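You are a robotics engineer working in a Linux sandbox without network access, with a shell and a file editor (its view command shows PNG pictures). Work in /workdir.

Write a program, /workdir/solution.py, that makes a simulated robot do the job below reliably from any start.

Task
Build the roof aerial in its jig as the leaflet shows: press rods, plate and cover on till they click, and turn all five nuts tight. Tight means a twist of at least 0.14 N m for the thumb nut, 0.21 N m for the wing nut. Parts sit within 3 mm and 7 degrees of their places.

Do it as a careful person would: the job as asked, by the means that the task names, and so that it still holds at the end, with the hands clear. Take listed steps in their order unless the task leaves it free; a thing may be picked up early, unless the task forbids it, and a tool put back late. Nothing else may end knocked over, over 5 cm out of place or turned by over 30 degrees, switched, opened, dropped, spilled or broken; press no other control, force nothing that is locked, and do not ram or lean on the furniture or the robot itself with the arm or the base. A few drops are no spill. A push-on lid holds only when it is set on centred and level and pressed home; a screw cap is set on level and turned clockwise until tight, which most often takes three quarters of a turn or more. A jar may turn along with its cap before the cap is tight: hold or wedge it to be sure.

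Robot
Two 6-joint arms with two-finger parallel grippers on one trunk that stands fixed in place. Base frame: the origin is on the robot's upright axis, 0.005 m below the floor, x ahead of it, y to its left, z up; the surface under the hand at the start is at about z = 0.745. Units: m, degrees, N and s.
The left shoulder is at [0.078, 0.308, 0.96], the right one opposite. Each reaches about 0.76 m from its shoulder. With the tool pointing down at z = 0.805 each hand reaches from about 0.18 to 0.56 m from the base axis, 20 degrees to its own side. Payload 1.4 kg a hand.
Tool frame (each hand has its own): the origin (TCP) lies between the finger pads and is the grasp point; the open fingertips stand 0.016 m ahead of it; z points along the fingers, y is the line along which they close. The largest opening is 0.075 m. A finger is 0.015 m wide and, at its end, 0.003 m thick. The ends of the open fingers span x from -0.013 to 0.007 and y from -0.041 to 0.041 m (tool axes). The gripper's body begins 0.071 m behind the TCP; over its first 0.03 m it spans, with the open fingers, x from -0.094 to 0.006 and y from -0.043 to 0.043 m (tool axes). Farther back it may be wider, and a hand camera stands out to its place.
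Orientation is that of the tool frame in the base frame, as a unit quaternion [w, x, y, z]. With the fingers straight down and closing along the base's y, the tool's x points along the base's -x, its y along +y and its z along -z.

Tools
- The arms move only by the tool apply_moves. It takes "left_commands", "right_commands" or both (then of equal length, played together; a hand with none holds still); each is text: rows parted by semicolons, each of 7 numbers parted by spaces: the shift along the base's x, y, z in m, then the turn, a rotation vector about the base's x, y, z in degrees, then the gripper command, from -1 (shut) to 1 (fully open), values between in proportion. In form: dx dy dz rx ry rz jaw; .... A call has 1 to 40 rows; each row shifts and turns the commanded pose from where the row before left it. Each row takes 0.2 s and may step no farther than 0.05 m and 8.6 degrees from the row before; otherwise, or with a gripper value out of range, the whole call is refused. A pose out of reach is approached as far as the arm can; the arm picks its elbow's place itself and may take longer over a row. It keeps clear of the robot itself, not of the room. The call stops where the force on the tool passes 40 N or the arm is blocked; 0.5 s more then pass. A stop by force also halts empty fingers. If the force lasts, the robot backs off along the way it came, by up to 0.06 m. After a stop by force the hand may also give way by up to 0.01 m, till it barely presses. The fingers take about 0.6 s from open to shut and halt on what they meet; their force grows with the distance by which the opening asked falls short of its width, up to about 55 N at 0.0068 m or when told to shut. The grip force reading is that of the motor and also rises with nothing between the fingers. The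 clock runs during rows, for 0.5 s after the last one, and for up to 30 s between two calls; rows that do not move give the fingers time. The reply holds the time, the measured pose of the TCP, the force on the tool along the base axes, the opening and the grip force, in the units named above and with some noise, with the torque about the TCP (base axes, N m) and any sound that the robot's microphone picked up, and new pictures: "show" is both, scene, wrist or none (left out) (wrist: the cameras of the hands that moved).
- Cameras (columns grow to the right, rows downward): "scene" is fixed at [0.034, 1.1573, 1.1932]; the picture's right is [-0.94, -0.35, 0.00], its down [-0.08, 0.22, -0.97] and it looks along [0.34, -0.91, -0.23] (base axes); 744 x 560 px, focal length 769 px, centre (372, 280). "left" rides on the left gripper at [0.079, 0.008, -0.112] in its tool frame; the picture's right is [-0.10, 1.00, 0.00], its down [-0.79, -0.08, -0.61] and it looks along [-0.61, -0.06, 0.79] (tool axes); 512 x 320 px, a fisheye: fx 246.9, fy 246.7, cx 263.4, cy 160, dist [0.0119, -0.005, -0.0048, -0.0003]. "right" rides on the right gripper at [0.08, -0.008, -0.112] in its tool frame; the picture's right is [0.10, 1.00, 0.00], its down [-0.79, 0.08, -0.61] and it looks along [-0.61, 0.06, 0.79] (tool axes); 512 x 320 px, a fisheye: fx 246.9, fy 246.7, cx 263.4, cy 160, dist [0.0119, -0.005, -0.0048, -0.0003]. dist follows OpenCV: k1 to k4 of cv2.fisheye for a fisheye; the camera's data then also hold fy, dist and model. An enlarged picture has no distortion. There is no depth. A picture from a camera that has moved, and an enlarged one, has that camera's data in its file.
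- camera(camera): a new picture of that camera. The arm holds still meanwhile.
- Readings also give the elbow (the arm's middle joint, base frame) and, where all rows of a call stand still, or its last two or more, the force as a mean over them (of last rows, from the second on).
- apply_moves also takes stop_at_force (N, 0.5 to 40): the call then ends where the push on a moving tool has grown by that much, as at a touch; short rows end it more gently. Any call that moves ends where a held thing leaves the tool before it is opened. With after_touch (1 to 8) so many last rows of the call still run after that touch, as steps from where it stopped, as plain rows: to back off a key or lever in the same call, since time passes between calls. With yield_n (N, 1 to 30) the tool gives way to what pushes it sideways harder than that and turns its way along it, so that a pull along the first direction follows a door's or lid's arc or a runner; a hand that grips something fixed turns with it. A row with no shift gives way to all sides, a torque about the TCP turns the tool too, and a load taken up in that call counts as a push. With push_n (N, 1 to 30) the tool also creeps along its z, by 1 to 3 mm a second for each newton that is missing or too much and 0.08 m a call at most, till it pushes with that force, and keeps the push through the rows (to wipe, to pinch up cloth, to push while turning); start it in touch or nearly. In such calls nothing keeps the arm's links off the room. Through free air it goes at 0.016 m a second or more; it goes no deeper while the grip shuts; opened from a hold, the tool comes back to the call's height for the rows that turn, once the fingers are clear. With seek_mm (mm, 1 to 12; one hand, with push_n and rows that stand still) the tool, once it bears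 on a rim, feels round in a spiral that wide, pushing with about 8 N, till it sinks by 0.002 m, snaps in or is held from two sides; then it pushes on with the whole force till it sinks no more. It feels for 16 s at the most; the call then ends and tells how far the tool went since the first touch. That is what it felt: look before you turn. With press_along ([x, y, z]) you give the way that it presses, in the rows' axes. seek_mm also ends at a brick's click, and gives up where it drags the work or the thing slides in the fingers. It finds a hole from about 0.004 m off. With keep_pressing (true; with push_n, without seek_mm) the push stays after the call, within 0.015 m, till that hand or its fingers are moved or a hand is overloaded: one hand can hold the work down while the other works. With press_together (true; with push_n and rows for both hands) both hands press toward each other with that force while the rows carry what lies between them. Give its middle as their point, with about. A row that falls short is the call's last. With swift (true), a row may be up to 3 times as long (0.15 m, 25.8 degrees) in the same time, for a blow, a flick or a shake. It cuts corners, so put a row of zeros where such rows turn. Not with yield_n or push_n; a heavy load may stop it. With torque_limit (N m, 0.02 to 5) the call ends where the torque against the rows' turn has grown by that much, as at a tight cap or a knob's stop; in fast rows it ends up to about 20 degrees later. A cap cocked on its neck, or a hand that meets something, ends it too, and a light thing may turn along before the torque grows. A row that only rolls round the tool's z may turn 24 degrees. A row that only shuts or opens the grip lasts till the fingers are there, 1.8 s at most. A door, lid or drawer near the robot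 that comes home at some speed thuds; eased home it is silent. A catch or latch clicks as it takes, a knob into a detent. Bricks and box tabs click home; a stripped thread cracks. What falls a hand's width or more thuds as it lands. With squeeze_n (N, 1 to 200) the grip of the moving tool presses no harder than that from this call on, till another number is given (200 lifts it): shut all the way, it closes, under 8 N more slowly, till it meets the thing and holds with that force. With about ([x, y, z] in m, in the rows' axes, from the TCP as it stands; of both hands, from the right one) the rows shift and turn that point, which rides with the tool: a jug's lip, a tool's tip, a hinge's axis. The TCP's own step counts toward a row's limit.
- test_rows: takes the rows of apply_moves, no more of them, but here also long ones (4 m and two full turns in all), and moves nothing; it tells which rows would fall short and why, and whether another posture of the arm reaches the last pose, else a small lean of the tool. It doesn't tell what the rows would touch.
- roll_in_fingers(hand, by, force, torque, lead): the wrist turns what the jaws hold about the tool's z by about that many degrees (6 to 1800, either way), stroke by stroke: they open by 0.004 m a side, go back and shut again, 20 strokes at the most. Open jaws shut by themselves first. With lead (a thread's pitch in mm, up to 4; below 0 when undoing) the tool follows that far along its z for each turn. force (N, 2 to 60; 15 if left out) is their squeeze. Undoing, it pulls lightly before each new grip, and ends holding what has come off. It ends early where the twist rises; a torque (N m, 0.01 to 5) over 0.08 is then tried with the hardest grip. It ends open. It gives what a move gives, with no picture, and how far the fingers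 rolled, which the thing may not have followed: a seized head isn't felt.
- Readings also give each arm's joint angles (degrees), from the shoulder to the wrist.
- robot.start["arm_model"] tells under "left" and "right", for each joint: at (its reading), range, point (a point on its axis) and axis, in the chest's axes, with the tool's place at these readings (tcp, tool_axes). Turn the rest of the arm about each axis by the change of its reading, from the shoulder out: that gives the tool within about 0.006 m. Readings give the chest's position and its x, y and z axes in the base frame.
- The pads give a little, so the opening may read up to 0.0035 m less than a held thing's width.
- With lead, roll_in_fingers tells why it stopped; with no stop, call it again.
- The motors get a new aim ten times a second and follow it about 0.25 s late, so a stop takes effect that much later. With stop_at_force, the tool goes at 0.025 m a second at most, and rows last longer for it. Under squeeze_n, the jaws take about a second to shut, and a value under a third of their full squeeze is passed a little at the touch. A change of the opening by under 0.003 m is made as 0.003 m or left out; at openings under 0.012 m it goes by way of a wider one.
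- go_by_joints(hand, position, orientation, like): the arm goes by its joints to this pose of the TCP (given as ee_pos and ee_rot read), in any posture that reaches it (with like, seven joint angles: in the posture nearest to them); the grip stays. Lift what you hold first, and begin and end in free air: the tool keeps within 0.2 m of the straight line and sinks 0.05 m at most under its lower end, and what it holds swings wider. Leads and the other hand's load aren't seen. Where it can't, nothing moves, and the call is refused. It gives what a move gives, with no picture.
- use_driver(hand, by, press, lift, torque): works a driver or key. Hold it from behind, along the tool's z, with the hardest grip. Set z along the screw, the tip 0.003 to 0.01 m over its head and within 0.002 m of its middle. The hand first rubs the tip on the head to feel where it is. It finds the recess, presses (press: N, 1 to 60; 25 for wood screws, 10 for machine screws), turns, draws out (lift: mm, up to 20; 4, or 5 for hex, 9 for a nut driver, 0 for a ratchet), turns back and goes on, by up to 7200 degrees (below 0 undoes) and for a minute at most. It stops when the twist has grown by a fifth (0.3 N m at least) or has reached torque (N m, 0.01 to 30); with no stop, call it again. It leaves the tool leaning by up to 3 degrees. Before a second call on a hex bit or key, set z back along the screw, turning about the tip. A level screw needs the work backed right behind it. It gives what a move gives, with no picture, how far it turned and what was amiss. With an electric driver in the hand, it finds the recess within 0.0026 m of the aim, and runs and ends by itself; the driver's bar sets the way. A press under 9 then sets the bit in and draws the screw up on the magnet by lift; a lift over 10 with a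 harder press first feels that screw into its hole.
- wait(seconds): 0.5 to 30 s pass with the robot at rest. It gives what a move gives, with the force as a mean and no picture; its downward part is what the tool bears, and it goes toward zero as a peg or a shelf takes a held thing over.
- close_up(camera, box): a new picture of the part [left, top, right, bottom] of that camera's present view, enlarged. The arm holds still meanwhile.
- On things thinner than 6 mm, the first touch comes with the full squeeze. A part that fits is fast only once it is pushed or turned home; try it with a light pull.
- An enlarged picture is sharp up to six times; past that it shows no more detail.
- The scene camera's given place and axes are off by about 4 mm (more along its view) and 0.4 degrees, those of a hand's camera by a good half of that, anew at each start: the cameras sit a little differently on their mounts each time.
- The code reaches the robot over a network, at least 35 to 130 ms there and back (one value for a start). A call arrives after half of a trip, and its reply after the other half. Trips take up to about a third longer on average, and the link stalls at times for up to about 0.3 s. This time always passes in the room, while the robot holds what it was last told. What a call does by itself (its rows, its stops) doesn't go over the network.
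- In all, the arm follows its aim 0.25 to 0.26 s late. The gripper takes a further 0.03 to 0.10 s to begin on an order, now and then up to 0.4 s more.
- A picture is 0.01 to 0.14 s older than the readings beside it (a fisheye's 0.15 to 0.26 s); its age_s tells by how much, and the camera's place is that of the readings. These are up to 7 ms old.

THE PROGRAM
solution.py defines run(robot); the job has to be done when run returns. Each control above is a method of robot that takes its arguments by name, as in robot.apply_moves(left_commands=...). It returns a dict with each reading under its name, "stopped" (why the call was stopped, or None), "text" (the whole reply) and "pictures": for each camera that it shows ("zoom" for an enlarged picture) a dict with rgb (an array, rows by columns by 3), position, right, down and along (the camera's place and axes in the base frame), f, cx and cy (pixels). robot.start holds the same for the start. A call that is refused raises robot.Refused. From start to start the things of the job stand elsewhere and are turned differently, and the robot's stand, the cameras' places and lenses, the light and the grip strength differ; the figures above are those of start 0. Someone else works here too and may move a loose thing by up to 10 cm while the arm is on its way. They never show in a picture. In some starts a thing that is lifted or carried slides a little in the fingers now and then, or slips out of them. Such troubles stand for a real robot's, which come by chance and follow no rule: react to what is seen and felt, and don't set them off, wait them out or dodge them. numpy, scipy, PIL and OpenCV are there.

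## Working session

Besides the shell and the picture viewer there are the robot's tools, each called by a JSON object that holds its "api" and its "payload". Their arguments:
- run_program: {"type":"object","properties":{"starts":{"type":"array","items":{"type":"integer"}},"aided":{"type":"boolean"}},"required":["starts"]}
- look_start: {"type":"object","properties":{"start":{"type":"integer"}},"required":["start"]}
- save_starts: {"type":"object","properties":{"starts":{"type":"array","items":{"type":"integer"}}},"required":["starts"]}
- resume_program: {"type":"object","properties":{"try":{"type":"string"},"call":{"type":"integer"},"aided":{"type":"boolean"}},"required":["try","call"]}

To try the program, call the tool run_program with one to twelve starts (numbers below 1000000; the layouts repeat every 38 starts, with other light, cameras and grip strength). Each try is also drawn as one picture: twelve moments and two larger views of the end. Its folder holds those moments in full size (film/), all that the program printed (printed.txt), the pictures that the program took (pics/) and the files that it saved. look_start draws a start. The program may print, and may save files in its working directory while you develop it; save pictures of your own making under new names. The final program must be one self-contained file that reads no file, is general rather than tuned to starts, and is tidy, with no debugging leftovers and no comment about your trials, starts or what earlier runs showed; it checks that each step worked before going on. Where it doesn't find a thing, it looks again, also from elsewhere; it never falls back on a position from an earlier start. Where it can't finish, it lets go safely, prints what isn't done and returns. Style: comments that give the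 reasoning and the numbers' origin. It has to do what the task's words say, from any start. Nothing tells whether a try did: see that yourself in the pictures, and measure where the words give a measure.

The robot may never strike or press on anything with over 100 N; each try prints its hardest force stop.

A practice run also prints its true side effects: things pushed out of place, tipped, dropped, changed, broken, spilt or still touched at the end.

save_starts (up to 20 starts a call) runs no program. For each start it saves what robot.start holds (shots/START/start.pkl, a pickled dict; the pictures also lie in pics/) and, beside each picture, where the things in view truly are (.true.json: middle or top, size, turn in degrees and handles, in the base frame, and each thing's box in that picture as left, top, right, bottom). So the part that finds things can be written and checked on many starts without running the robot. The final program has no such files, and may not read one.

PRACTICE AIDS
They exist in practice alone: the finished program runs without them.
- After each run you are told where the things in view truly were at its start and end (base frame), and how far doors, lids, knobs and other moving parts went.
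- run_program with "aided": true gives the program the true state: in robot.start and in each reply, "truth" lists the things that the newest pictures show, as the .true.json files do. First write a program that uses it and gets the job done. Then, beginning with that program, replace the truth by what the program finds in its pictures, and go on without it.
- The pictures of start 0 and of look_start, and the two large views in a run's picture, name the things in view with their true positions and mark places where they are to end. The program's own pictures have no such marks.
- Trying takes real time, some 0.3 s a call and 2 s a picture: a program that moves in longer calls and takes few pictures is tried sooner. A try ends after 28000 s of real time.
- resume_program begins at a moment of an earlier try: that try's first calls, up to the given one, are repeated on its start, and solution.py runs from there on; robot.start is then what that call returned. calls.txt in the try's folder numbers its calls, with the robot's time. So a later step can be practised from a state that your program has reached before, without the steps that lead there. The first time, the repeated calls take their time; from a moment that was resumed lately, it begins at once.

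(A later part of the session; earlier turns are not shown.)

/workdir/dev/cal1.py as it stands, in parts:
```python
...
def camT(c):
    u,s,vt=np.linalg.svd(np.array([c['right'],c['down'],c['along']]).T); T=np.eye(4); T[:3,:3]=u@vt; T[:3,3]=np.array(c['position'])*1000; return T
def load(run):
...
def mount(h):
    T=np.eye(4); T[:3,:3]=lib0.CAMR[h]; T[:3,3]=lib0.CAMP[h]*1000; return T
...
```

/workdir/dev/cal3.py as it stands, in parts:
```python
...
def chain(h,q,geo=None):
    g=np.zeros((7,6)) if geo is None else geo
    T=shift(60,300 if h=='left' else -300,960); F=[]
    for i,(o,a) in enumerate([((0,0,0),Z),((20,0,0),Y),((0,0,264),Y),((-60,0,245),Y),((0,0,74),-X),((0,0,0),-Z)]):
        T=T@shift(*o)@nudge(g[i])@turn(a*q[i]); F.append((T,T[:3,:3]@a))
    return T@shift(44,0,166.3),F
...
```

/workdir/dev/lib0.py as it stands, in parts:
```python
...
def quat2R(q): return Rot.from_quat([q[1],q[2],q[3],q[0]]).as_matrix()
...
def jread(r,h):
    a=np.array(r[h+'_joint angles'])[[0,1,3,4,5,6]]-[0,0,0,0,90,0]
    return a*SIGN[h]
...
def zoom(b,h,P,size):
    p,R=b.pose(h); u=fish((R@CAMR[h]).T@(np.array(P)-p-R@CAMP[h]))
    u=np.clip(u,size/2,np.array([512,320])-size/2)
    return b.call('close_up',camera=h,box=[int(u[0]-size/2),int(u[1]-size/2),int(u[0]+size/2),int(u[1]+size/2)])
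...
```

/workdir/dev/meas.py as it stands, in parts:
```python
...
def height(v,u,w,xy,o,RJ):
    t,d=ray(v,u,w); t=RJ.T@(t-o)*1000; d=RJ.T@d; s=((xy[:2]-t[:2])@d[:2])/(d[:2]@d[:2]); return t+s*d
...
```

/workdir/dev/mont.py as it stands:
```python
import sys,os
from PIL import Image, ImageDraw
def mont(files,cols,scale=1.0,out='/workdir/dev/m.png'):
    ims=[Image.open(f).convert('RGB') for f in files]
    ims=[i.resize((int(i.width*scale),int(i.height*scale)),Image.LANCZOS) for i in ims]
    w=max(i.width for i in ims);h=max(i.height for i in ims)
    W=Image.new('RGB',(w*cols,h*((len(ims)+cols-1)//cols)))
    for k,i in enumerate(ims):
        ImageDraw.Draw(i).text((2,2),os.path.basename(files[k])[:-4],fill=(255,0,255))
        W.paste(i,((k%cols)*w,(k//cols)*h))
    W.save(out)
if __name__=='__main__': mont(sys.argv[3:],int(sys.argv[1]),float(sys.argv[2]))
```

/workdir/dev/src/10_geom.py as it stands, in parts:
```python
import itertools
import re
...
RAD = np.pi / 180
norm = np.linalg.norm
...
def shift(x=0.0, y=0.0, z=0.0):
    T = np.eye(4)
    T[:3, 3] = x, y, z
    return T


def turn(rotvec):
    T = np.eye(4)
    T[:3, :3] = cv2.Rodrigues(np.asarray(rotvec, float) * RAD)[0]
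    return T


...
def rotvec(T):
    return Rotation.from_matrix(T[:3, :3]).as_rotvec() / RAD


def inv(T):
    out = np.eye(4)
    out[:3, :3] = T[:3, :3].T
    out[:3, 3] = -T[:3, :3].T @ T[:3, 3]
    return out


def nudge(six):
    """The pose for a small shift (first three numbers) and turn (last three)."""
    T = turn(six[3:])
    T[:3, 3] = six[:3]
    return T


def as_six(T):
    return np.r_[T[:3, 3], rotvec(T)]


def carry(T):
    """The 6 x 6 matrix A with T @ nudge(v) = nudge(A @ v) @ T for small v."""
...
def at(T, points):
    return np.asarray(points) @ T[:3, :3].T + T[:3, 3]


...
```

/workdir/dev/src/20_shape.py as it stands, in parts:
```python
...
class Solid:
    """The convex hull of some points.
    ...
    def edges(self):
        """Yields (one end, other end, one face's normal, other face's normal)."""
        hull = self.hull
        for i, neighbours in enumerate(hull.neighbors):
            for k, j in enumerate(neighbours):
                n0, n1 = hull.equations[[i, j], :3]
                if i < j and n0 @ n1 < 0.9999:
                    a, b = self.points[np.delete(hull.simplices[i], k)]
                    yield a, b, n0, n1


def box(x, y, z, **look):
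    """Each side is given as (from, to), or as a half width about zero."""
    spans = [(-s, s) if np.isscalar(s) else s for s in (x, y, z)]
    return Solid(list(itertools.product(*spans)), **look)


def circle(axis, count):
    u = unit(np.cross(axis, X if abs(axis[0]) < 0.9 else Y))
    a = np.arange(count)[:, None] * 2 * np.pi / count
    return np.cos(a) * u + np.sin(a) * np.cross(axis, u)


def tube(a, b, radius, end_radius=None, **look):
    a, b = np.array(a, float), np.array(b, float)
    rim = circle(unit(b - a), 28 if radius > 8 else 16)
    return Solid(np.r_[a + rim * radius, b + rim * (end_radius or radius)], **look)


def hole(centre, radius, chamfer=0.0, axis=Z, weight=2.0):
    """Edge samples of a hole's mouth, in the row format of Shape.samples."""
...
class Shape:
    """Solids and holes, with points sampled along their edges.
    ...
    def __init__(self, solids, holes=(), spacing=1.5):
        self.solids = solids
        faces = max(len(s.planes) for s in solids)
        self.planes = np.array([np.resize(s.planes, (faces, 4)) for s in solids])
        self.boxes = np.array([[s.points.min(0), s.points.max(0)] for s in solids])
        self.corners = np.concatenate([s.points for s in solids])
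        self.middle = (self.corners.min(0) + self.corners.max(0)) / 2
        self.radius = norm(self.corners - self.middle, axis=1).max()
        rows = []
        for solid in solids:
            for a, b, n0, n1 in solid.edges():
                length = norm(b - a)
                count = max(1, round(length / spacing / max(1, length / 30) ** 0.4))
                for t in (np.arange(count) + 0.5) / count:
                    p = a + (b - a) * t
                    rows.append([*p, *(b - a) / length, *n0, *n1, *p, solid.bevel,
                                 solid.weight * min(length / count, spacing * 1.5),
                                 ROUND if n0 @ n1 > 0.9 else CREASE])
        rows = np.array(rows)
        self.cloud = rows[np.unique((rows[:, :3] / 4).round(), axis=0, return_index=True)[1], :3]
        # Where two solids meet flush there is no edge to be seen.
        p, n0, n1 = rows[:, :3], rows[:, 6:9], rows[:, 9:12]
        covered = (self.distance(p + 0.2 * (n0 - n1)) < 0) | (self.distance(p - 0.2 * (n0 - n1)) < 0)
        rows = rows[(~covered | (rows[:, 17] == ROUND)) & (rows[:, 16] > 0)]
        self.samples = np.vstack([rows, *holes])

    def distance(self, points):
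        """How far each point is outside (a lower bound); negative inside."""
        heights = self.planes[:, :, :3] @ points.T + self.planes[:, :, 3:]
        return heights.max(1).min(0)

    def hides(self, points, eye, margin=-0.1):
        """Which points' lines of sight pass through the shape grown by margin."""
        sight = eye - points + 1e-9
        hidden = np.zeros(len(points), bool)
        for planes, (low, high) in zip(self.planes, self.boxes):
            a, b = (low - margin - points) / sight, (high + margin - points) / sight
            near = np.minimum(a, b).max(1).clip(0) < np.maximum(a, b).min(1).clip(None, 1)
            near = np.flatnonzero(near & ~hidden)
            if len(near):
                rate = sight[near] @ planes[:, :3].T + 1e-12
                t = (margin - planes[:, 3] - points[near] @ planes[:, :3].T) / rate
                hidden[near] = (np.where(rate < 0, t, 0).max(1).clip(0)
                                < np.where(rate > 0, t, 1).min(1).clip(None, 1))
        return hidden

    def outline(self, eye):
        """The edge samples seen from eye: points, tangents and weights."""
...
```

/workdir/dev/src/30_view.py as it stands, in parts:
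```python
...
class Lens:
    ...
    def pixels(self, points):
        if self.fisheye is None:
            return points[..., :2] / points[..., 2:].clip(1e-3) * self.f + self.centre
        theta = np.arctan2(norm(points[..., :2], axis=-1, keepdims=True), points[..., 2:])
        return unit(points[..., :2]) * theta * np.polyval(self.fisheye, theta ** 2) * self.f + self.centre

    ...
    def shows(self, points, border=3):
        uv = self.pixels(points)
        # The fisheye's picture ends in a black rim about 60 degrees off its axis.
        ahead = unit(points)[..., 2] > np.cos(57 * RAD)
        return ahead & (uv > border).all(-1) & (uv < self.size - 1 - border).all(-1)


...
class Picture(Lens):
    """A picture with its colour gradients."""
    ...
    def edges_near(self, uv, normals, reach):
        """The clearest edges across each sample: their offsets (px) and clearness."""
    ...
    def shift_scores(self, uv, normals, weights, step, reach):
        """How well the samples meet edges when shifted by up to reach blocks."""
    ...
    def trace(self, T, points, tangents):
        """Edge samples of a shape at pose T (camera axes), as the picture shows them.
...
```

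View /workdir/dev/a.png

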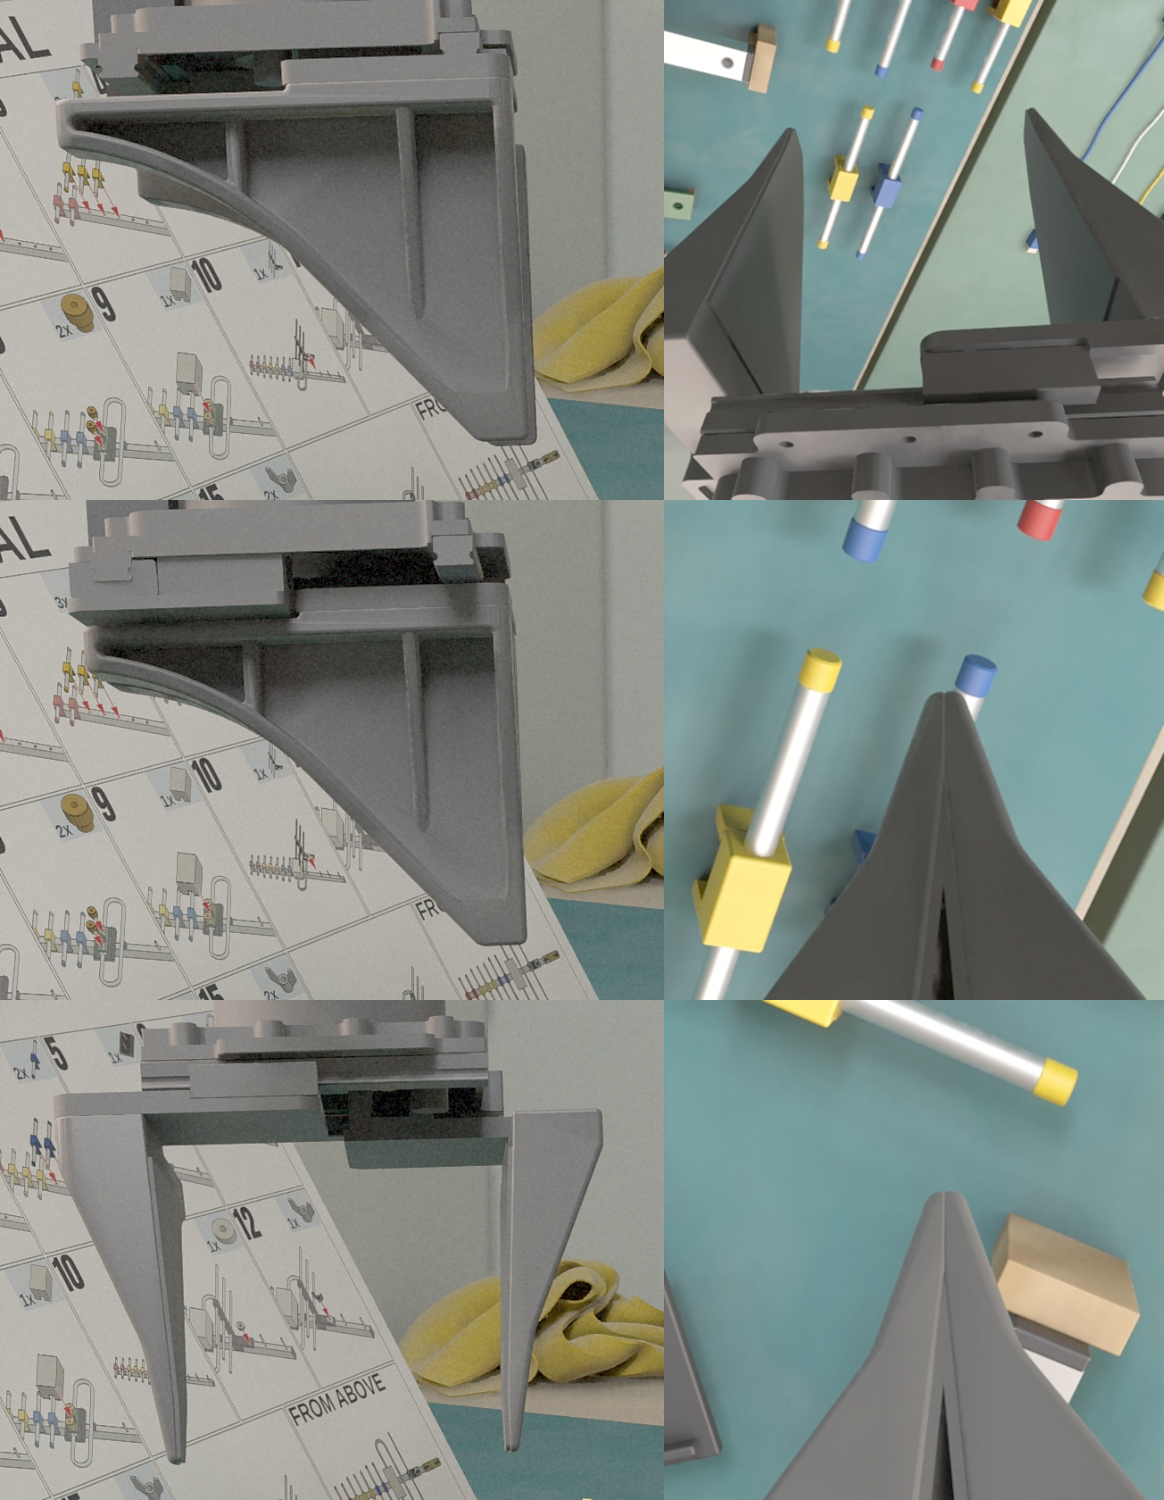

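```bash
cd /workdir; ls runs/005_start5/pics/*zoom.png | wc -l;  ls runs/005_start4/pics/*zoom.png | wc -l; python3 dev/mont.py 6 0.5 $(python3 -c "
import glob
from PIL import Image
print(' '.join([f for f in sorted(glob.glob('runs/005_start5/pics/*zoom.png')) if Image.open(f).size[0]==512][:30]))")
```

```text
16
16Traceback (most recent call last):
  File "/workdir/dev/mont.py", line 12, in <module>
    if __name__=='__main__': mont(sys.argv[3:],int(sys.argv[1]),float(sys.argv[2]))
                             ~~~~^^^^^^^^^^^^^^^^^^^^^^^^^^^^^^^^^^^^^^^^^^^^^^^^^^
  File "/workdir/dev/mont.py", line 6, in mont
    w=max(i.width for i in ims);h=max(i.height for i in ims)
ValueError: max() iterable argument is empty
```

View /workdir/dev/m.png

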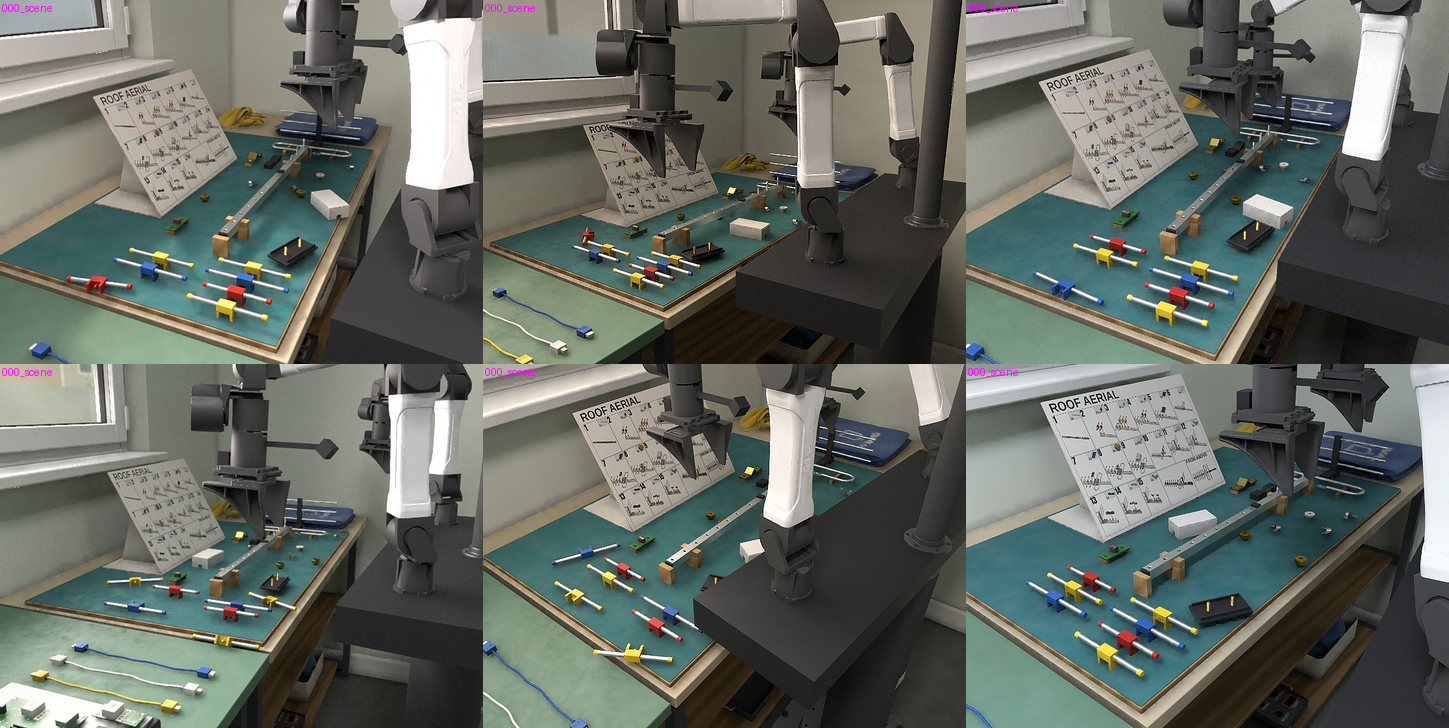

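```bash
cd /workdir; python3 dev/mont.py 4 0.52 runs/005_start4/pics/*zoom.png
```

```text
(no output)
```

View /workdir/dev/m.png

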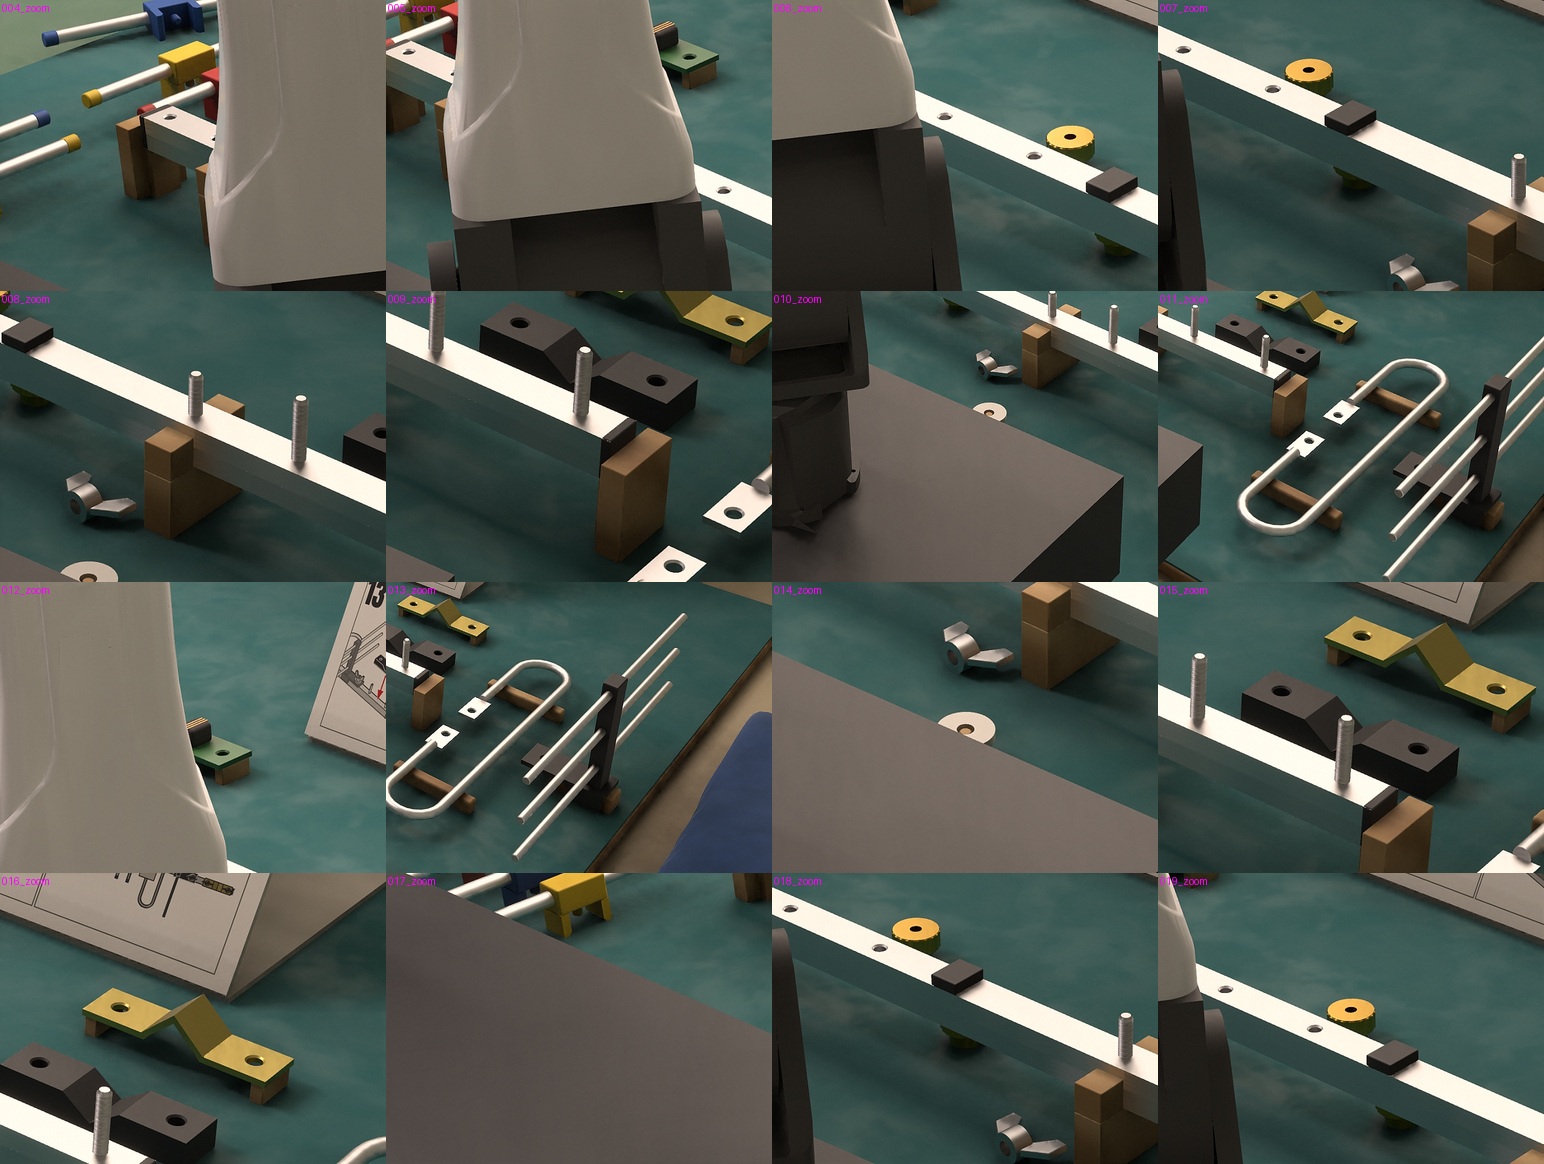

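```bash
cd /workdir/dev; python3 - <<'E'
s=open('src/20_shape.py').read()
s=s.replace('''        self.cloud = rows[np.unique((rows[:, :3] / 4).round(), axis=0, return_index=True)[1], :3]
''','''        self.cloud = thinned(np.concatenate([rows[:, :3], *(s.surface(spacing) for s in solids)]), 2 * spacing)
''')
s=s.replace('''                    yield a, b, n0, n1

''','''                    yield a, b, n0, n1

    def surface(self, spacing):
        """Points strewn over the faces."""
        random = np.random.default_rng(0)
        faces = self.points[self.hull.simplices]
        areas = norm(np.cross(faces[:, 1] - faces[:, 0], faces[:, 2] - faces[:, 0]), axis=1) / 2
        faces = random.choice(faces, int(areas.sum() / spacing ** 2) + 1, p=areas / areas.sum())
        return np.einsum("nk,nkp->np", random.dirichlet(np.ones(3), len(faces)), faces)


def thinned(points, spacing):
    return points[np.unique((points / spacing).round(), axis=0, return_index=True)[1]]

''')
open('src/20_shape.py','w').write(s)
E
cat > src/25_parts.py <<'E'
# ----------------------------------------------------------------------------
# The kit. Sizes are measured from close pictures of the parts. A part's origin
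# is the middle of its underside. The world's axes are the jig's: x across the
# boom and away from the robot, y along it to the left, z up from the mat.
# ----------------------------------------------------------------------------

SIDES = (-1, 1)
BOOM_TOP = 46
ROD_HOLES = [279.6 - 38 * k for k in range(7)]
PLATE_HOLE = -4.1
SHORT_STUD = -142.1
LONG_STUDS = (-194.1, -262.1)


def stud(x, y, bottom, top, radius):
    return [tube((x, y, bottom), (x, y, top - 1), radius, weight=0.5),
            tube((x, y, top - 1), (x, y, top), radius, radius - 0.8, weight=0.7)]


def jig_shape():
    top = BOOM_TOP
    solids = [box(9, (-277.7, 288.6), (28, top)),
              box(9, (-57.2, -43.2), (top, top + 5), bevel=0.5),
              *stud(0, SHORT_STUD, top, top + 19, 3)]
    for y in LONG_STUDS:
        solids += stud(0, y, top, top + 28, 3)
    for cap in ((-281.7, -277.7), (288.6, 292.6)):
        solids.append(box(9, cap, (28, top + 0.3), bevel=0.5))
    # The boom has half a millimetre of play in the wooden stops and cradles.
    for stop in ((-293, -282), (293.3, 304.3)):
        solids.append(box(16, stop, (0, 40), bevel=0.3, weight=0.3))
    for y in (222.4, -142.2):
        solids.append(box(9.5, (y - 7, y + 7), (0, 28), weight=0.3))
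        solids += [box((9.5 * s, 24 * s), (y - 7, y + 7), (0, 42), bevel=0.3, weight=0.3) for s in SIDES]
    return Shape(solids, [hole((0, y, top), 3) for y in ROD_HOLES + [PLATE_HOLE]], spacing=2)


def rod_shape(half):
    solids = [box(8, 13.8, (12, 26), bevel=1), tube((0, 0, 6), (0, 0, 12), 2.5, weight=0.3),
              tube((0, 8 - half, 19.5), (0, half - 8, 19.5), 4, weight=0.15)]
    for s in SIDES:
        solids += [box(8, (9.3 * s, 13.8 * s), (0, 12), bevel=0.5),
                   tube((0, (half - 7.7) * s, 19.5), (0, half * s, 19.5), 4.2, bevel=0.5)]
    return Shape(solids)


def plate_shape():
    solids = [box(25, 46, (12, 17), bevel=0.7)]
    for s in SIDES:
        solids += [box((18.8 * s, 21.2 * s), 42, (17, 22.4), bevel=0.7, weight=0.4),
                   box(20, (9.3 * s, 13.8 * s), (0, 12), weight=0),
                   *stud(0, 21 * s, 17, 34, 2.5)]
    return Shape(solids)


def dipole_shape():
    solids = [tube((23, -103, 6.5), (23, 103, 6.5), 3.5, weight=0.2)]
    for s in SIDES:
        bend = [(23.2 * np.cos(a), (103 + 23.2 * np.sin(a)) * s, 6.5) for a in np.linspace(0, np.pi, 7)]
        path = bend + [(-23.5, 38 * s, 6.5)]
        solids += [tube(a, b, 3.5, weight=0.2) for a, b in zip(path, path[1:])]
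        solids.append(box((-31.7, -15.3), (12 * s, 40 * s), (0, 3)))
    return Shape(solids, [hole((-23.5, 21 * s, 3), 3) for s in SIDES])


def balun_shape():
    return Shape([box(12, 31, (0, 3)), box(8, 5.7, (3, 14), bevel=2, weight=0.3)],
                 [hole((0, 21 * s, 3), 3) for s in SIDES])


def thumb_nut_shape():
    return Shape([tube((0, 0, 0), (0, 0, 7), 7.4), tube((0, 0, 7), (0, 0, 16), 11.2, bevel=0.7)],
                 [hole((0, 0, 16), 2.5)], spacing=1)


def cover_shape():
    return Shape([box(25, 46, (0, 30), bevel=0.7)])


def reflector_shape():
    solids = [box((-34.3, 35.8), 13.9, (11.5, 15.3)), box((-28.3, -16.3), 8.5, (15.3, 111.5), bevel=0.7)]
    solids += [box((-34.3, -4.1), (9.3 * s, 13.9 * s), (0, 11.5), weight=0.3) for s in SIDES]
    solids += [tube((-22.4, -135, z), (-22.4, 135, z), 2.5, weight=0.3) for z in (36.4, 70.5, 104.6)]
    return Shape(solids, [hole((22.2, 0, 15.3), 3.6)])


def washer_shape():
    return Shape([tube((0, 0, 0), (0, 0, 4), 11.6)], [hole((0, 0, 4), 3.3)], spacing=1)


def wing_nut_shape():
    wing = [(5, 0.7), (16.3, 9.3), (16.3, 19), (11, 19), (5, 8.3)]
    solids = [Solid([(x * s, y, z) for x, z in wing for y in (-1.5, 1.5)]) for s in SIDES]
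    return Shape(solids + [tube((0, 0, 0), (0, 0, 9.3), 6.7)],
                 [hole((0, 0, 9.3), 3.1, weight=1), hole((0, 0, 0), 3.1, axis=-Z, weight=1)], spacing=1)


def mirrored_profile(points):
    return [Solid([(x * s, y, z) for x, z in points for y in (-12, 12)]) for s in SIDES]


def saddle_shape():
    return Shape(mirrored_profile([(0, 0), (0, 3.5), (14, 13.7), (46, 13.7), (46, 0)]),
                 [hole((34 * s, 0, 13.7), 3.5) for s in SIDES])


def strap_shape():
    return Shape(mirrored_profile([(0, 14.5), (0, 17.5), (15.2, 3), (15.2, 0)])
                 + mirrored_profile([(15.2, 0), (15.2, 3), (46, 3), (46, 0)]),
                 [hole((34 * s, 0, 3), 3.5) for s in SIDES])


E
cat > src/40_belief.py <<'E'
# ----------------------------------------------------------------------------
# One Kalman filter holds all that is known only roughly: where the jig and the
# parts are, and by how much each arm and its camera differ from their readings.
# ----------------------------------------------------------------------------

class Estimate:
    """A pose T, and how it is nudged when the filter's unknowns change (J)."""

    __array_ufunc__ = None

    def __init__(self, T, J):
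        self.T, self.J = T, J

    def __matmul__(self, other):
        if isinstance(other, Estimate):
            return Estimate(self.T @ other.T, carry(inv(other.T)) @ self.J + other.J)
        return Estimate(self.T @ other, carry(inv(other)) @ self.J)

    def __rmatmul__(self, other):
        return Estimate(other @ self.T, self.J)

    def inverse(self):
        return Estimate(inv(self.T), -carry(self.T) @ self.J)


class Unknown:
    """A pose or six numbers, with their rows in the filter."""

    def __init__(self, belief, value, spread):
        self.belief = belief
        self.rows = slice(6 * len(belief.unknowns), 6 * len(belief.unknowns) + 6)
        self.J = np.eye(len(belief.P))[self.rows]
        belief.unknowns.append(self)
        self.reset(value, spread)

    def estimate(self):
        return Estimate(self.value, self.J)

    def reset(self, value, spread):
        """Starts afresh from a value, or from an Estimate with all its ties."""
        P = self.belief.P
        self.value, J = (value.T, value.J) if isinstance(value, Estimate) else (value, 0 * self.J)
        P[self.rows] = J @ P
        P[:, self.rows] = P @ J.T
        self.loosen(spread)

    def loosen(self, spread):
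        self.belief.P[self.rows, self.rows] += covariance(spread)

    def fade(self, keep, spread):
        """Lets a small pose forget its past, at a steady overall spread."""
        self.reset(Estimate(nudge(keep * as_six(self.value)), keep * self.J),
                   covariance(spread) * (1 - keep ** 2))


def covariance(spread, axes=None):
    """From six standard deviations, given in the axes of a pose if need be."""
    C = np.diag(np.square(spread, dtype=float)) if np.ndim(spread) == 1 else spread
    return C if axes is None else carry(axes) @ C @ carry(axes).T


def about(mm, degrees):
    return np.repeat([mm, degrees], 3)


class Belief:
    def __init__(self, size):
        self.P = np.zeros((6 * size, 6 * size))
        self.unknowns = []

    def spread(self, estimate):
        return estimate.J @ self.P @ estimate.J.T

    def surprise(self, estimate, measured, noise):
        """By how many standard deviations a measured pose differs."""
        miss = as_six(inv(estimate.T) @ measured)
        return np.sqrt(miss @ np.linalg.solve(self.spread(estimate) + noise, miss))

    def update(self, predict, measured, noise):
        """Takes in a measured pose; in rounds, as the first errors are some degrees."""
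        total = np.zeros(len(self.P))
        for _ in range(3):
            estimate = predict()
            gain = self.P @ estimate.J.T @ np.linalg.inv(self.spread(estimate) + noise)
            step = gain @ (as_six(inv(estimate.T) @ measured) + estimate.J @ total) - total
            total += step
            for u in self.unknowns:
                u.value = u.value @ nudge(step[u.rows]) if u.value.ndim == 2 else u.value + step[u.rows]
        self.P -= gain @ (estimate.J @ self.P)
        self.P[:] = (self.P + self.P.T) / 2


E
cd /workdir; python3 - <<'E'
import sys; sys.path.insert(0,'dev')
from cal3 import *
import pickle
for s in(0,3,7,11):
    st=pickle.load(open(f'shots/{s}/start.pkl','rb'))
    for h in('left','right'):
        T=np.eye(4); T[:3,:3]=lib0.quat2R(st[h+'_ee_rot']); T[:3,3]=np.array(st[h+'_ee_pos'])*1000
        print(s,h,as_six(inv(mount(h))@inv(T)@camT(st['pictures'][h])),as_six(inv(T)@chain(h,lib0.jread(st,h))[0]),st['chest position'])
print(st['arm_model']['left'])
E
```

```text
0 left [ 0.26 -0.12  0.18 -0.02 -0.03  0.02] [-0.13  0.18 -0.16  0.   -0.05  0.04] [0.0001, -0.0001, 0.9598]
0 right [-0.02 -0.04 -0.08 -0.01  0.    0.05] [ 0.06 -0.05  0.01 -0.03 -0.01 -0.  ] [0.0001, -0.0001, 0.9598]
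3 left [ 0.18 -0.26  0.11 -0.01 -0.06 -0.06] [-0.04  0.24  0.01  0.03 -0.08 -0.01] [0.0001, -0.0001, 0.9602]
3 right [-0.35  0.38 -0.06  0.12 -0.    0.01] [-0.05  0.1   0.01 -0.04  0.14  0.  ] [0.0001, -0.0001, 0.9602]
7 left [-0.02 -0.04  0.1   0.03  0.08 -0.04] [ 0.24 -0.07  0.13 -0.    0.09  0.  ] [0.0, 0.0001, 0.9601]
7 right [-0.16 -0.22 -0.06 -0.01  0.12 -0.04] [-0.29 -0.25 -0.14 -0.03 -0.07  0.  ] [0.0, 0.0001, 0.9601]
11 left [ 0.16 -0.04 -0.14  0.   -0.07 -0.02] [ 0.08 -0.07 -0.07  0.06  0.01  0.06] [0.0002, 0.0, 0.96]
11 right [-0.13 -0.11 -0.34 -0.01  0.04  0.04] [ 0.34 -0.02  0.12 -0.05  0.09  0.03] [0.0002, 0.0, 0.96]
{'at': [-36.24, 4.04, 0.0, 94.57, 80.91, 90.71, -35.76], 'range': [[-148.0, 173.0], [-88.0, 118.0], [0.0, 0.0], [2.0, 175.0], [-88.0, 88.0], [2.0, 178.0], [-118.0, 118.0]], 'point': [[0.06, 0.3, -0.0409], [0.0761, 0.3118, 0.0], [0.0761, 0.3118, 0.0], [0.0912, 0.3228, 0.2633], [0.2938, 0.4713, 0.286], [0.3261, 0.4951, 0.2123], [0.2942, 0.4722, 0.1767]], 'axis': [[0.0, 0.0, -1.0], [-0.5912, 0.8065, 0.0], [0.0, 0.0, 0.0], [-0.5912, 0.8065, 0.0], [-0.5912, 0.8065, 0.0], [0.8065, 0.5912, 0.0083], [0.0006, -0.0149, 0.9999]], 'slides': [False, False, False, False, False, False, False], 'tcp': [0.2502, 0.4738, 0.0457], 'tool_axes': [[-1.0, -0.0084, 0.0005], [-0.0084, 0.9999, 0.0149], [-0.0006, 0.0149, -0.9999]]}
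```

```bash
cd /workdir/dev; cat > src/50_arm.py <<'E'
# ----------------------------------------------------------------------------
# The arms
# ----------------------------------------------------------------------------

# Each joint's place on the link before it and its axis, from robot.start["arm_model"].
LINKS = [((0, 0, 0), Z), ((20, 0, 0), Y), ((0, 0, 264), Y),
         ((-60, 0, 245), Y), ((0, 0, 74), -X), ((0, 0, 0), -Z)]
WRIST_TO_TCP = np.array([44, 0, 166.3])
# The joints' ranges less a little; the elbow is straight at 13.8 degrees.
LOWEST = np.array([-140, -85, 17, -87, -87, -117])
HIGHEST = np.array([140, 115, 160, 87, 87, 117])
# N m for each degree by which a joint is kept from its aim, from pressing on the mat.
STIFFNESS = np.array([80, 80, 80, 10, 10, 10]) * RAD
# The play by which a link trails its motor, and the links' masses (link, kg, place);
# both from fitting the camera's true poses to the readings.
BACKLASH = np.array([0.155, 0.05, 0.05, 0.05, 0.05, 0.05])
MASSES = [(1, 1.3, (0, 0, 130)), (2, 0.9, (-50, 0, 120)), (3, 0.45, (0, 0, 55)),
          (4, 0.36, (0, 0, 0)), (5, 0.7, (0, 0, 70))]
# What that fit leaves unexplained at the tool.
SLACK = about(0.4, 0.08)

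WIDEST = 75
FINGERTIP = 16


def finger_piece(*sections):
    return Solid([(x, y, z) for z, back, thick in sections for x in (back, 6.5) for y in (0, thick)])


# The finger on the tool's +y side when shut: a blade that grows to a wide root.
FINGER = Shape([finger_piece((16, -5, 2.4), (0, -18, 5), (-12, -29, 7)),
                finger_piece((-12, -29, 7), (-42, -61, 16.5), (-55, -75, 20.5), (-68, -75, 20.5)),
                finger_piece((-42, -61, 16.5), (-53, -94.5, 20), (-68, -94.5, 20))], spacing=8)
# The gripper's body, the wrist, the camera's stalk and the camera.
PALM = Shape([box((-94.5, 6.5), 43, (-88, -63)), tube((-44, 0, -88), (-44, 0, -195), 31),
              box((-20, 80), 13, (-129, -115)), box((71, 105), 22, (-139, -105))], spacing=8)


def links(q):
    """The poses of the six links and of the tool, from the shoulder."""
    poses = [np.eye(4)]
    for (place, axis), a in zip(LINKS, q):
        poses.append(poses[-1] @ shift(*place) @ turn(axis * a))
    return poses[1:] + [poses[-1] @ shift(*WRIST_TO_TCP)]


def jacobian(q):
    """The tool's nudge, in its own axes, for one degree of each joint."""
    *poses, tool = links(q)
    return np.array([carry(inv(tool) @ T)[:, 3:] @ axis for T, (_, axis) in zip(poses, LINKS)]).T


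def gravity(q):
    """The torque (N m) that the arm's weight puts on each joint."""
    poses = np.array(links(q)[:6])
    axes = np.einsum("nij,nj->ni", poses[:, :3, :3], [axis for _, axis in LINKS])
    torque = np.zeros(6)
    for k, kg, place in MASSES:
        lever = (at(poses[k], place) - poses[:, :3, 3]) / 1000
        torque[:k + 1] += 9.8 * kg * (lever[:, 0] * axes[:, 1] - lever[:, 1] * axes[:, 0])[:k + 1]
    return torque


def joint_angles(T):
    """The angles for one or many tool poses; out of reach, the elbow comes out straight."""
    R = T[..., :3, :3]
    wrist = T[..., :3, 3] - R @ WRIST_TO_TCP
    q0 = np.arctan2(wrist[..., 1], wrist[..., 0])
    c, s = np.cos(q0)[..., None], np.sin(q0)[..., None]
    out, side = c * R[..., 0, :] + s * R[..., 1, :], c * R[..., 1, :] - s * R[..., 0, :]
    q4 = np.arcsin(side[..., 2].clip(-1, 1))
    q5 = np.arctan2(-side[..., 0], side[..., 1])
    pitch = (np.arctan2(out[..., 2], R[..., 2, 2]) + 1) % (2 * np.pi) - 1
    r = np.hypot(wrist[..., 0], wrist[..., 1]) - 20 - 74 * np.sin(pitch)
    z = wrist[..., 2] - 74 * np.cos(pitch)
    upper, fore = 264, np.hypot(245, 60)
    bend = np.arccos(((r * r + z * z - upper ** 2 - fore ** 2) / (2 * upper * fore)).clip(-1, 1))
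    q1 = np.arctan2(r, z) - np.arctan2(fore * np.sin(bend), upper + fore * np.cos(bend))
    q2 = bend + np.arctan2(60, 245)
    return np.stack([q0, q1, q2, pitch - q1 - q2, q4, q5], -1) / RAD


def rotation_of(columns):
    u, _, vt = np.linalg.svd(np.array(columns).T)
    T = np.eye(4)
    T[:3, :3] = u @ vt
    return T


def eased(count):
    """Fractions of a way, closer together at both ends so that the soft arm doesn't swing."""
    steps = np.minimum(np.minimum(np.arange(count) + 1, count - np.arange(count) - 0.3), 2)
    return np.cumsum(steps) / steps.sum()


class Arm:
    """One arm: where its tool truly is, and moves to true poses in the world."""

    def __init__(self, robot, side, belief, jig):
        self.robot, self.side, self.jig = robot, side, jig
        self.sign = s = 1 if side == "left" else -1
        self.shoulder = shift(60, 300 * s, 960)
        # The camera's given pose on the tool, to more digits than the data sheet has.
        place = (80.44, 8.36, -111.5) if s > 0 else (78.65, -8.27, -112.97)
        self.given_mount = shift(*place) @ rotation_of(
            [(-0.0975 * s, 0.9952, 0), (-0.7871, -0.0771 * s, -0.612), (-0.6091, -0.0597 * s, 0.7909)])
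        # The readings are off by how the arm is bolted on, by each joint's zero and
        # by how far its gears give under load (degrees for each N m).
        self.root = Unknown(belief, self.shoulder, about(4, 0.7))
        self.zero = Unknown(belief, np.zeros(6), [0.8, 0.8, 0.8, 2.5, 2.5, 2.5])
        self.give = Unknown(belief, np.array([0, 0.06, 0.06, 0.65, 0.65, 0]), [0, 0.03, 0.03, 0.3, 0.3, 0])
        self.mount = Unknown(belief, self.given_mount, about(2, 0.3))
        self.slack = Unknown(belief, np.eye(4), SLACK)
        self.held = None
        self.heard = []
        self.opening = WIDEST
        self.travel = np.zeros(6)  # which way each joint went last, from -1 to 1
        self.trim = np.zeros(6)
        self.read(robot.start)
        self.goal = self.q
        self.aim = self.shoulder @ links(self.q)[-1]
        self.adrift = False

    def read(self, reply):
        w, x, y, z = reply[self.side + "_ee_rot"]
        T = shift(*np.multiply(reply[self.side + "_ee_pos"], 1000))
        T[:3, :3] = Rotation.from_quat([x, y, z, w]).as_matrix()
        self.q = joint_angles(inv(self.shoulder) @ T)
        self.gap = reply[self.side + "_finger_gap"] * 1000
        self.reply = reply

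    def sag(self, q):
        return self.zero.value + self.give.value * gravity(q) - BACKLASH * self.travel

    def stand(self):
        return inv(self.jig.value) @ self.root.value

    def tool(self):
        true = self.q + self.sag(self.q)
        by_joint = self.zero.J + gravity(self.q)[:, None] * self.give.J
        reach = Estimate(links(true)[-1], jacobian(true) @ by_joint)
        return self.jig.estimate().inverse() @ self.root.estimate() @ reach @ self.slack.estimate()

    def camera(self):
        return self.tool() @ self.mount.estimate()

    def pose(self, q=None):
        q = self.q if q is None else q
        return self.stand() @ links(q + self.sag(q))[-1] @ self.slack.value

    def rough_angles(self, T):
        return joint_angles(inv(self.stand()) @ T) - self.zero.value

    def angles(self, T):
        true = joint_angles(inv(self.stand()) @ T @ inv(self.slack.value))
        return true - self.sag(true - self.zero.value)

    def send(self, aims, **options):
        """Plays one row for each set of joint angles; tells whether all of them ran."""
        rows = []
        for q in aims:
            T = self.aim if q is None else self.shoulder @ links(q.clip(LOWEST, HIGHEST))[-1]
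            step, spin = (T[:3, 3] - self.aim[:3, 3]) / 1000, rotvec(T @ inv(self.aim))
            parts = int(max(norm(step) / 0.049, norm(spin) / 8.5)) + 1
            row = [*step / parts, *spin / parts, 2 * self.opening / WIDEST - 1]
            rows += [" ".join(f"{v:.6f}" for v in row)] * parts
            self.aim = T
        for first in range(0, len(rows), 40):
            commands = {self.side + "_commands": ";".join(rows[first:first + 40])}
            if not self.take(self.robot.apply_moves(**commands, **options)):
                return False
        return True

    def take(self, reply):
        before = links(self.q)[-1]
        self.read(reply)
        moved = as_six(inv(before) @ links(self.q)[-1])
        self.slack.fade(0.98 * np.exp(-norm(moved[:3]) / 150 - norm(moved[3:]) / 40), SLACK)
        self.heard += re.findall(r"click|crack|thud", reply["text"])
        if reply["stopped"] or "out of reach" in reply["text"]:
            # The commanded pose is now known only roughly.
            self.goal, self.aim, self.adrift = self.q, self.shoulder @ links(self.q)[-1], True
            return False
        return True

    def follow(self, goals, load=None, **options):
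        """Goes through joint angles, aiming ahead by what friction holds back.

        load is a force and torque (N, N m, tool axes) to bear on whatever is touched.
        """
        aims = []
        for k, goal in enumerate(goals):
            self.travel = (self.travel + (goal - self.goal) / 0.7).clip(-1, 1)
            self.goal = goal
            # The joints' dead bands, from their readings at rest; they grow with the load.
            band = np.array([0.25, 0.27, 0.27, 0.33, 0.37, 0.45]) + 0.065 * abs(gravity(goal))
            aims.append(goal + band * self.travel + self.trim)
            if load is not None:
                aims[-1] += (load[k] / about(1000 * RAD, 1)) @ jacobian(goal) / STIFFNESS
        return self.send(aims, **options)

    def glide(self, *poses, pace=12, **options):
        """Goes in straight lines through poses, by about pace mm a row."""
        goals, start = [], self.pose(self.goal)
        for T in poses:
            way = as_six(inv(start) @ T)
            count = max(norm(way[:3]) / pace, norm(way[3:]) / 7)
            goals += [self.angles(start @ nudge(way * t)) for t in eased(int(count * 1.3) + 1)]
            start = T
        return self.follow(goals, **options)

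    def swing(self, *stops):
        """Goes quickly through free air, by way of joint angles."""
        goals, start = [], self.goal
        for stop in stops:
            way = jacobian((start + stop) / 2) @ (stop - start)
            count = max(norm(way[:3]) / 42, norm(way[3:]) / 7.8)
            goals += [start + (stop - start) * t for t in eased(int(count + 2.2))]
            start = stop
        self.trim *= 0
        return self.follow(goals)

    def correct(self, gain=0.7, level=False):
        """Trims the next aim by part of the present miss; if level, not in height."""
        T = self.pose(self.goal)
        if level:
            T[2, 3] = self.pose()[2, 3]
        self.trim = (self.trim + gain * (self.angles(T) - self.q)).clip(-3, 3)

    def settle(self, T, sideways, upright, tries=6):
        """Closes in on a pose till the fingertips miss it by no more than these mm."""
        for _ in range(tries):
            miss = at(self.pose(), Z * FINGERTIP) - at(T, Z * FINGERTIP)
            if norm(miss[:2]) < sideways and abs(miss[2]) < upright:
                break
            self.correct()
            self.glide(T)

    def regain(self):
        """Sets the commanded pose outright after a call that was cut short; in free air only."""
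        if self.adrift:
            x, y, z, w = Rotation.from_matrix(self.aim[:3, :3]).as_quat()
            try:
                self.adrift = not self.take(self.robot.go_by_joints(
                    hand=self.side, position=list(self.aim[:3, 3] / 1000), orientation=[w, x, y, z],
                    like=self.reply[self.side + "_joint angles"]))
            except self.robot.Refused:
                pass

    def jaws(self, opening, **options):
        self.opening = float(np.clip(opening, 0, WIDEST))
        self.send([None], **options)

    def snap(self, frame=None):
        """A picture from the hand camera, enlarged to a frame if one is given."""
        if frame is None:
            data = self.robot.camera(camera=self.side)["pictures"][self.side]
        else:
            data = self.robot.close_up(camera=self.side, box=[int(v) for v in frame])["pictures"]["zoom"]
        # The camera's data hold the tool's reading to one more digit than a move's reply.
        given = shift(*np.multiply(data["position"], 1000)) @ rotation_of(
            [data["right"], data["down"], data["along"]])
        self.q = joint_angles(inv(self.shoulder) @ given @ inv(self.given_mount))
        return Picture(data)

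    def hides(self, points, margin=2.5):
        """Which points, in the camera's axes, lie behind the gripper."""
        points, eye = at(self.mount.value, points), self.mount.value[:3, 3]
        hidden = PALM.hides(points, eye, margin, 1)
        for s in SIDES:
            mirror, apart = np.array([1, s, 1]), Y * self.gap / 2
            hidden |= FINGER.hides(points * mirror - apart, eye * mirror - apart, margin)
        return hidden


E
python3 - <<'E'
s=open('src/20_shape.py').read()
s=s.replace('''    def hides(self, points, eye, margin=-0.1):
        """Which points' lines of sight pass through the shape grown by margin."""''','''    def hides(self, points, eye, margin=-0.1, count=None):
        """Which points' lines of sight pass through the (first count) solids, grown by margin."""''').replace("zip(self.planes, self.boxes):","zip(self.planes[:count], self.boxes):")
open('src/20_shape.py','w').write(s)
E
cat > src/60_sight.py <<'E'
# ----------------------------------------------------------------------------
# Fitting a shape's edges to a picture
# ----------------------------------------------------------------------------

class Fit:
    """A shape's pose T in a camera's axes, moved till its edges meet the picture's.

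    spread is the covariance of the first guess. in_sight tells which points (camera
    axes) nothing hides. score is the share of the visible edges that were found.
    """

    def __init__(self, picture, shape, T, spread, in_sight):
        self.picture, self.shape, self.in_sight = picture, shape, in_sight
        self.guess, self.T, self.spread = T, T, spread
        self.stiffness = np.linalg.inv(spread)
        self.score = self.length = 0.0

    def edges(self, border=3):
        points, tangents, weights = self.shape.outline(inv(self.T)[:3, 3])
        keep = np.flatnonzero(self.picture.shows(at(self.T, points), border))
        keep = keep[self.in_sight(at(self.T, points[keep]))]
        self.length, self.share = weights[keep].sum(), weights[keep].sum() / weights.sum()
        return points[keep], tangents[keep], weights[keep]

    def strain(self):
        away = as_six(inv(self.guess) @ self.T)
        return away @ self.stiffness @ away

    def shifted(self, count=1):
        """Copies slid to where the edges match best within the spread, the best first."""
        points, tangents, weights = self.edges(-20)
        if self.length < 8:
            return []
        uv, normals, _ = self.picture.trace(self.T, points, tangents)
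        middle = np.average(points, 0, weights)
        _, ways, slopes = self.picture.trace(self.T, np.array([middle] * 2), self.T[:2, :3])
        slope = np.linalg.solve(ways, slopes)
        scatter = slope @ self.spread @ slope.T
        far = min(3 * np.sqrt(np.linalg.eigvalsh(scatter)[1]) + 4, 200)
        size = np.sqrt(np.var(uv, 0).sum())
        step = 2 if size < 30 and far < 70 else 4 if size < 90 or far < 50 else 8
        reach = int(far / step) + 1
        scores = self.picture.shift_scores(uv, normals, weights / (self.length + 5), step, reach)
        moves = (np.indices(scores.shape)[::-1].transpose(1, 2, 0) - reach) * step
        scores = scores - 0.005 * ((moves @ np.linalg.inv(scatter + 4 * np.eye(2))) * moves).sum(2)
        peaks = np.argwhere(scores >= cv2.dilate(scores, np.ones((5, 5))))
        copies = []
        for peak in sorted(map(tuple, peaks), key=lambda p: -scores[p])[:count]:
            other = copy.copy(self)
            other.T = self.T @ nudge(self.spread @ slope.T @ np.linalg.solve(scatter, moves[peak]))
            other.score, other.blur = scores[peak], step
            copies.append(other)
        return copies

    def refine(self):
        blur = 1.5 * self.blur
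        while True:
            points, tangents, weights = self.edges()
            if self.length < 8:
                self.score = 0.0
                return self
            uv, normals, slopes = self.picture.trace(self.T, points, tangents)
            offsets, clear = self.picture.edges_near(uv, normals, int(3 * blur + 2))
            away, step = as_six(inv(self.guess) @ self.T), np.zeros(6)
            for _ in range(6):
                # Each sample is drawn to the edges near it, the more the clearer and nearer.
                misses = offsets - (slopes @ step)[:, None]
                pull = clear * np.exp(-0.5 * (misses / blur) ** 2)
                total = pull.sum(1) + 1e-9
                found = weights * total / (total + 0.15)
                # Errors along an edge go together, so 10 mm of it count as one reading.
                trust = found / blur ** 2 / 10
                self.information = slopes.T @ (slopes * trust[:, None])
                self.pull = slopes.T @ (trust * (pull * misses).sum(1) / total)
                step += np.linalg.solve(self.information + self.stiffness,
                                        self.pull - self.stiffness @ (away + step))
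            self.T = self.T @ nudge(step)
            self.score = found.sum() / (self.length + 5)
            if blur < 1.3:
                return self
            blur = max(blur * 0.6, 1.2)

    def best(self):
        """The best fit from several starts, also turned about the least known axis."""
        variances, axes = np.linalg.eigh(self.spread[3:, 3:])
        sigma = np.sqrt(variances[2])
        way = self.spread[:, 3:] @ axes[:, 2] / variances[2]
        # A step of turn moves the shape's rim by about ten pixels.
        radius = min(self.shape.radius * self.picture.f[0] / norm(self.T[:3, 3]), 300)
        step = 10 / radius / RAD
        count = min(round(2.5 * sigma / step), 6)
        starts = []
        for k in range(-count, count + 1):
            self.T = self.guess @ nudge(way * k * step)
            starts += self.shifted(2)
        starts.sort(key=lambda fit: 0.004 * fit.strain() - fit.score)
        fits = [fit.refine() for fit in starts[:3]]
        return max(fits, key=lambda fit: fit.score - 0.004 * fit.strain(), default=self)

    def reading(self):
        """The pose by the picture alone, and its covariance."""
        noise = np.linalg.inv(self.information + np.diag(about(50, 50) ** -2.0))
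        T = self.T @ nudge((noise @ self.pull).clip(-3, 3))
        # The models are true to 0.1 mm or so, which tells most on a small thing's distance.
        eye = inv(self.T)[:3, 3] - self.shape.middle
        depth = eye * 0.1 / min(self.shape.radius, 60)
        noise += covariance(about(0.1, 0.15 / min(self.shape.radius, 60) / RAD))
        noise[:3, :3] += np.outer(depth, depth)
        return T, noise


E
sed -i 's/^import itertools/import copy\nimport itertools/' src/10_geom.py
```

```text
(no output)
```

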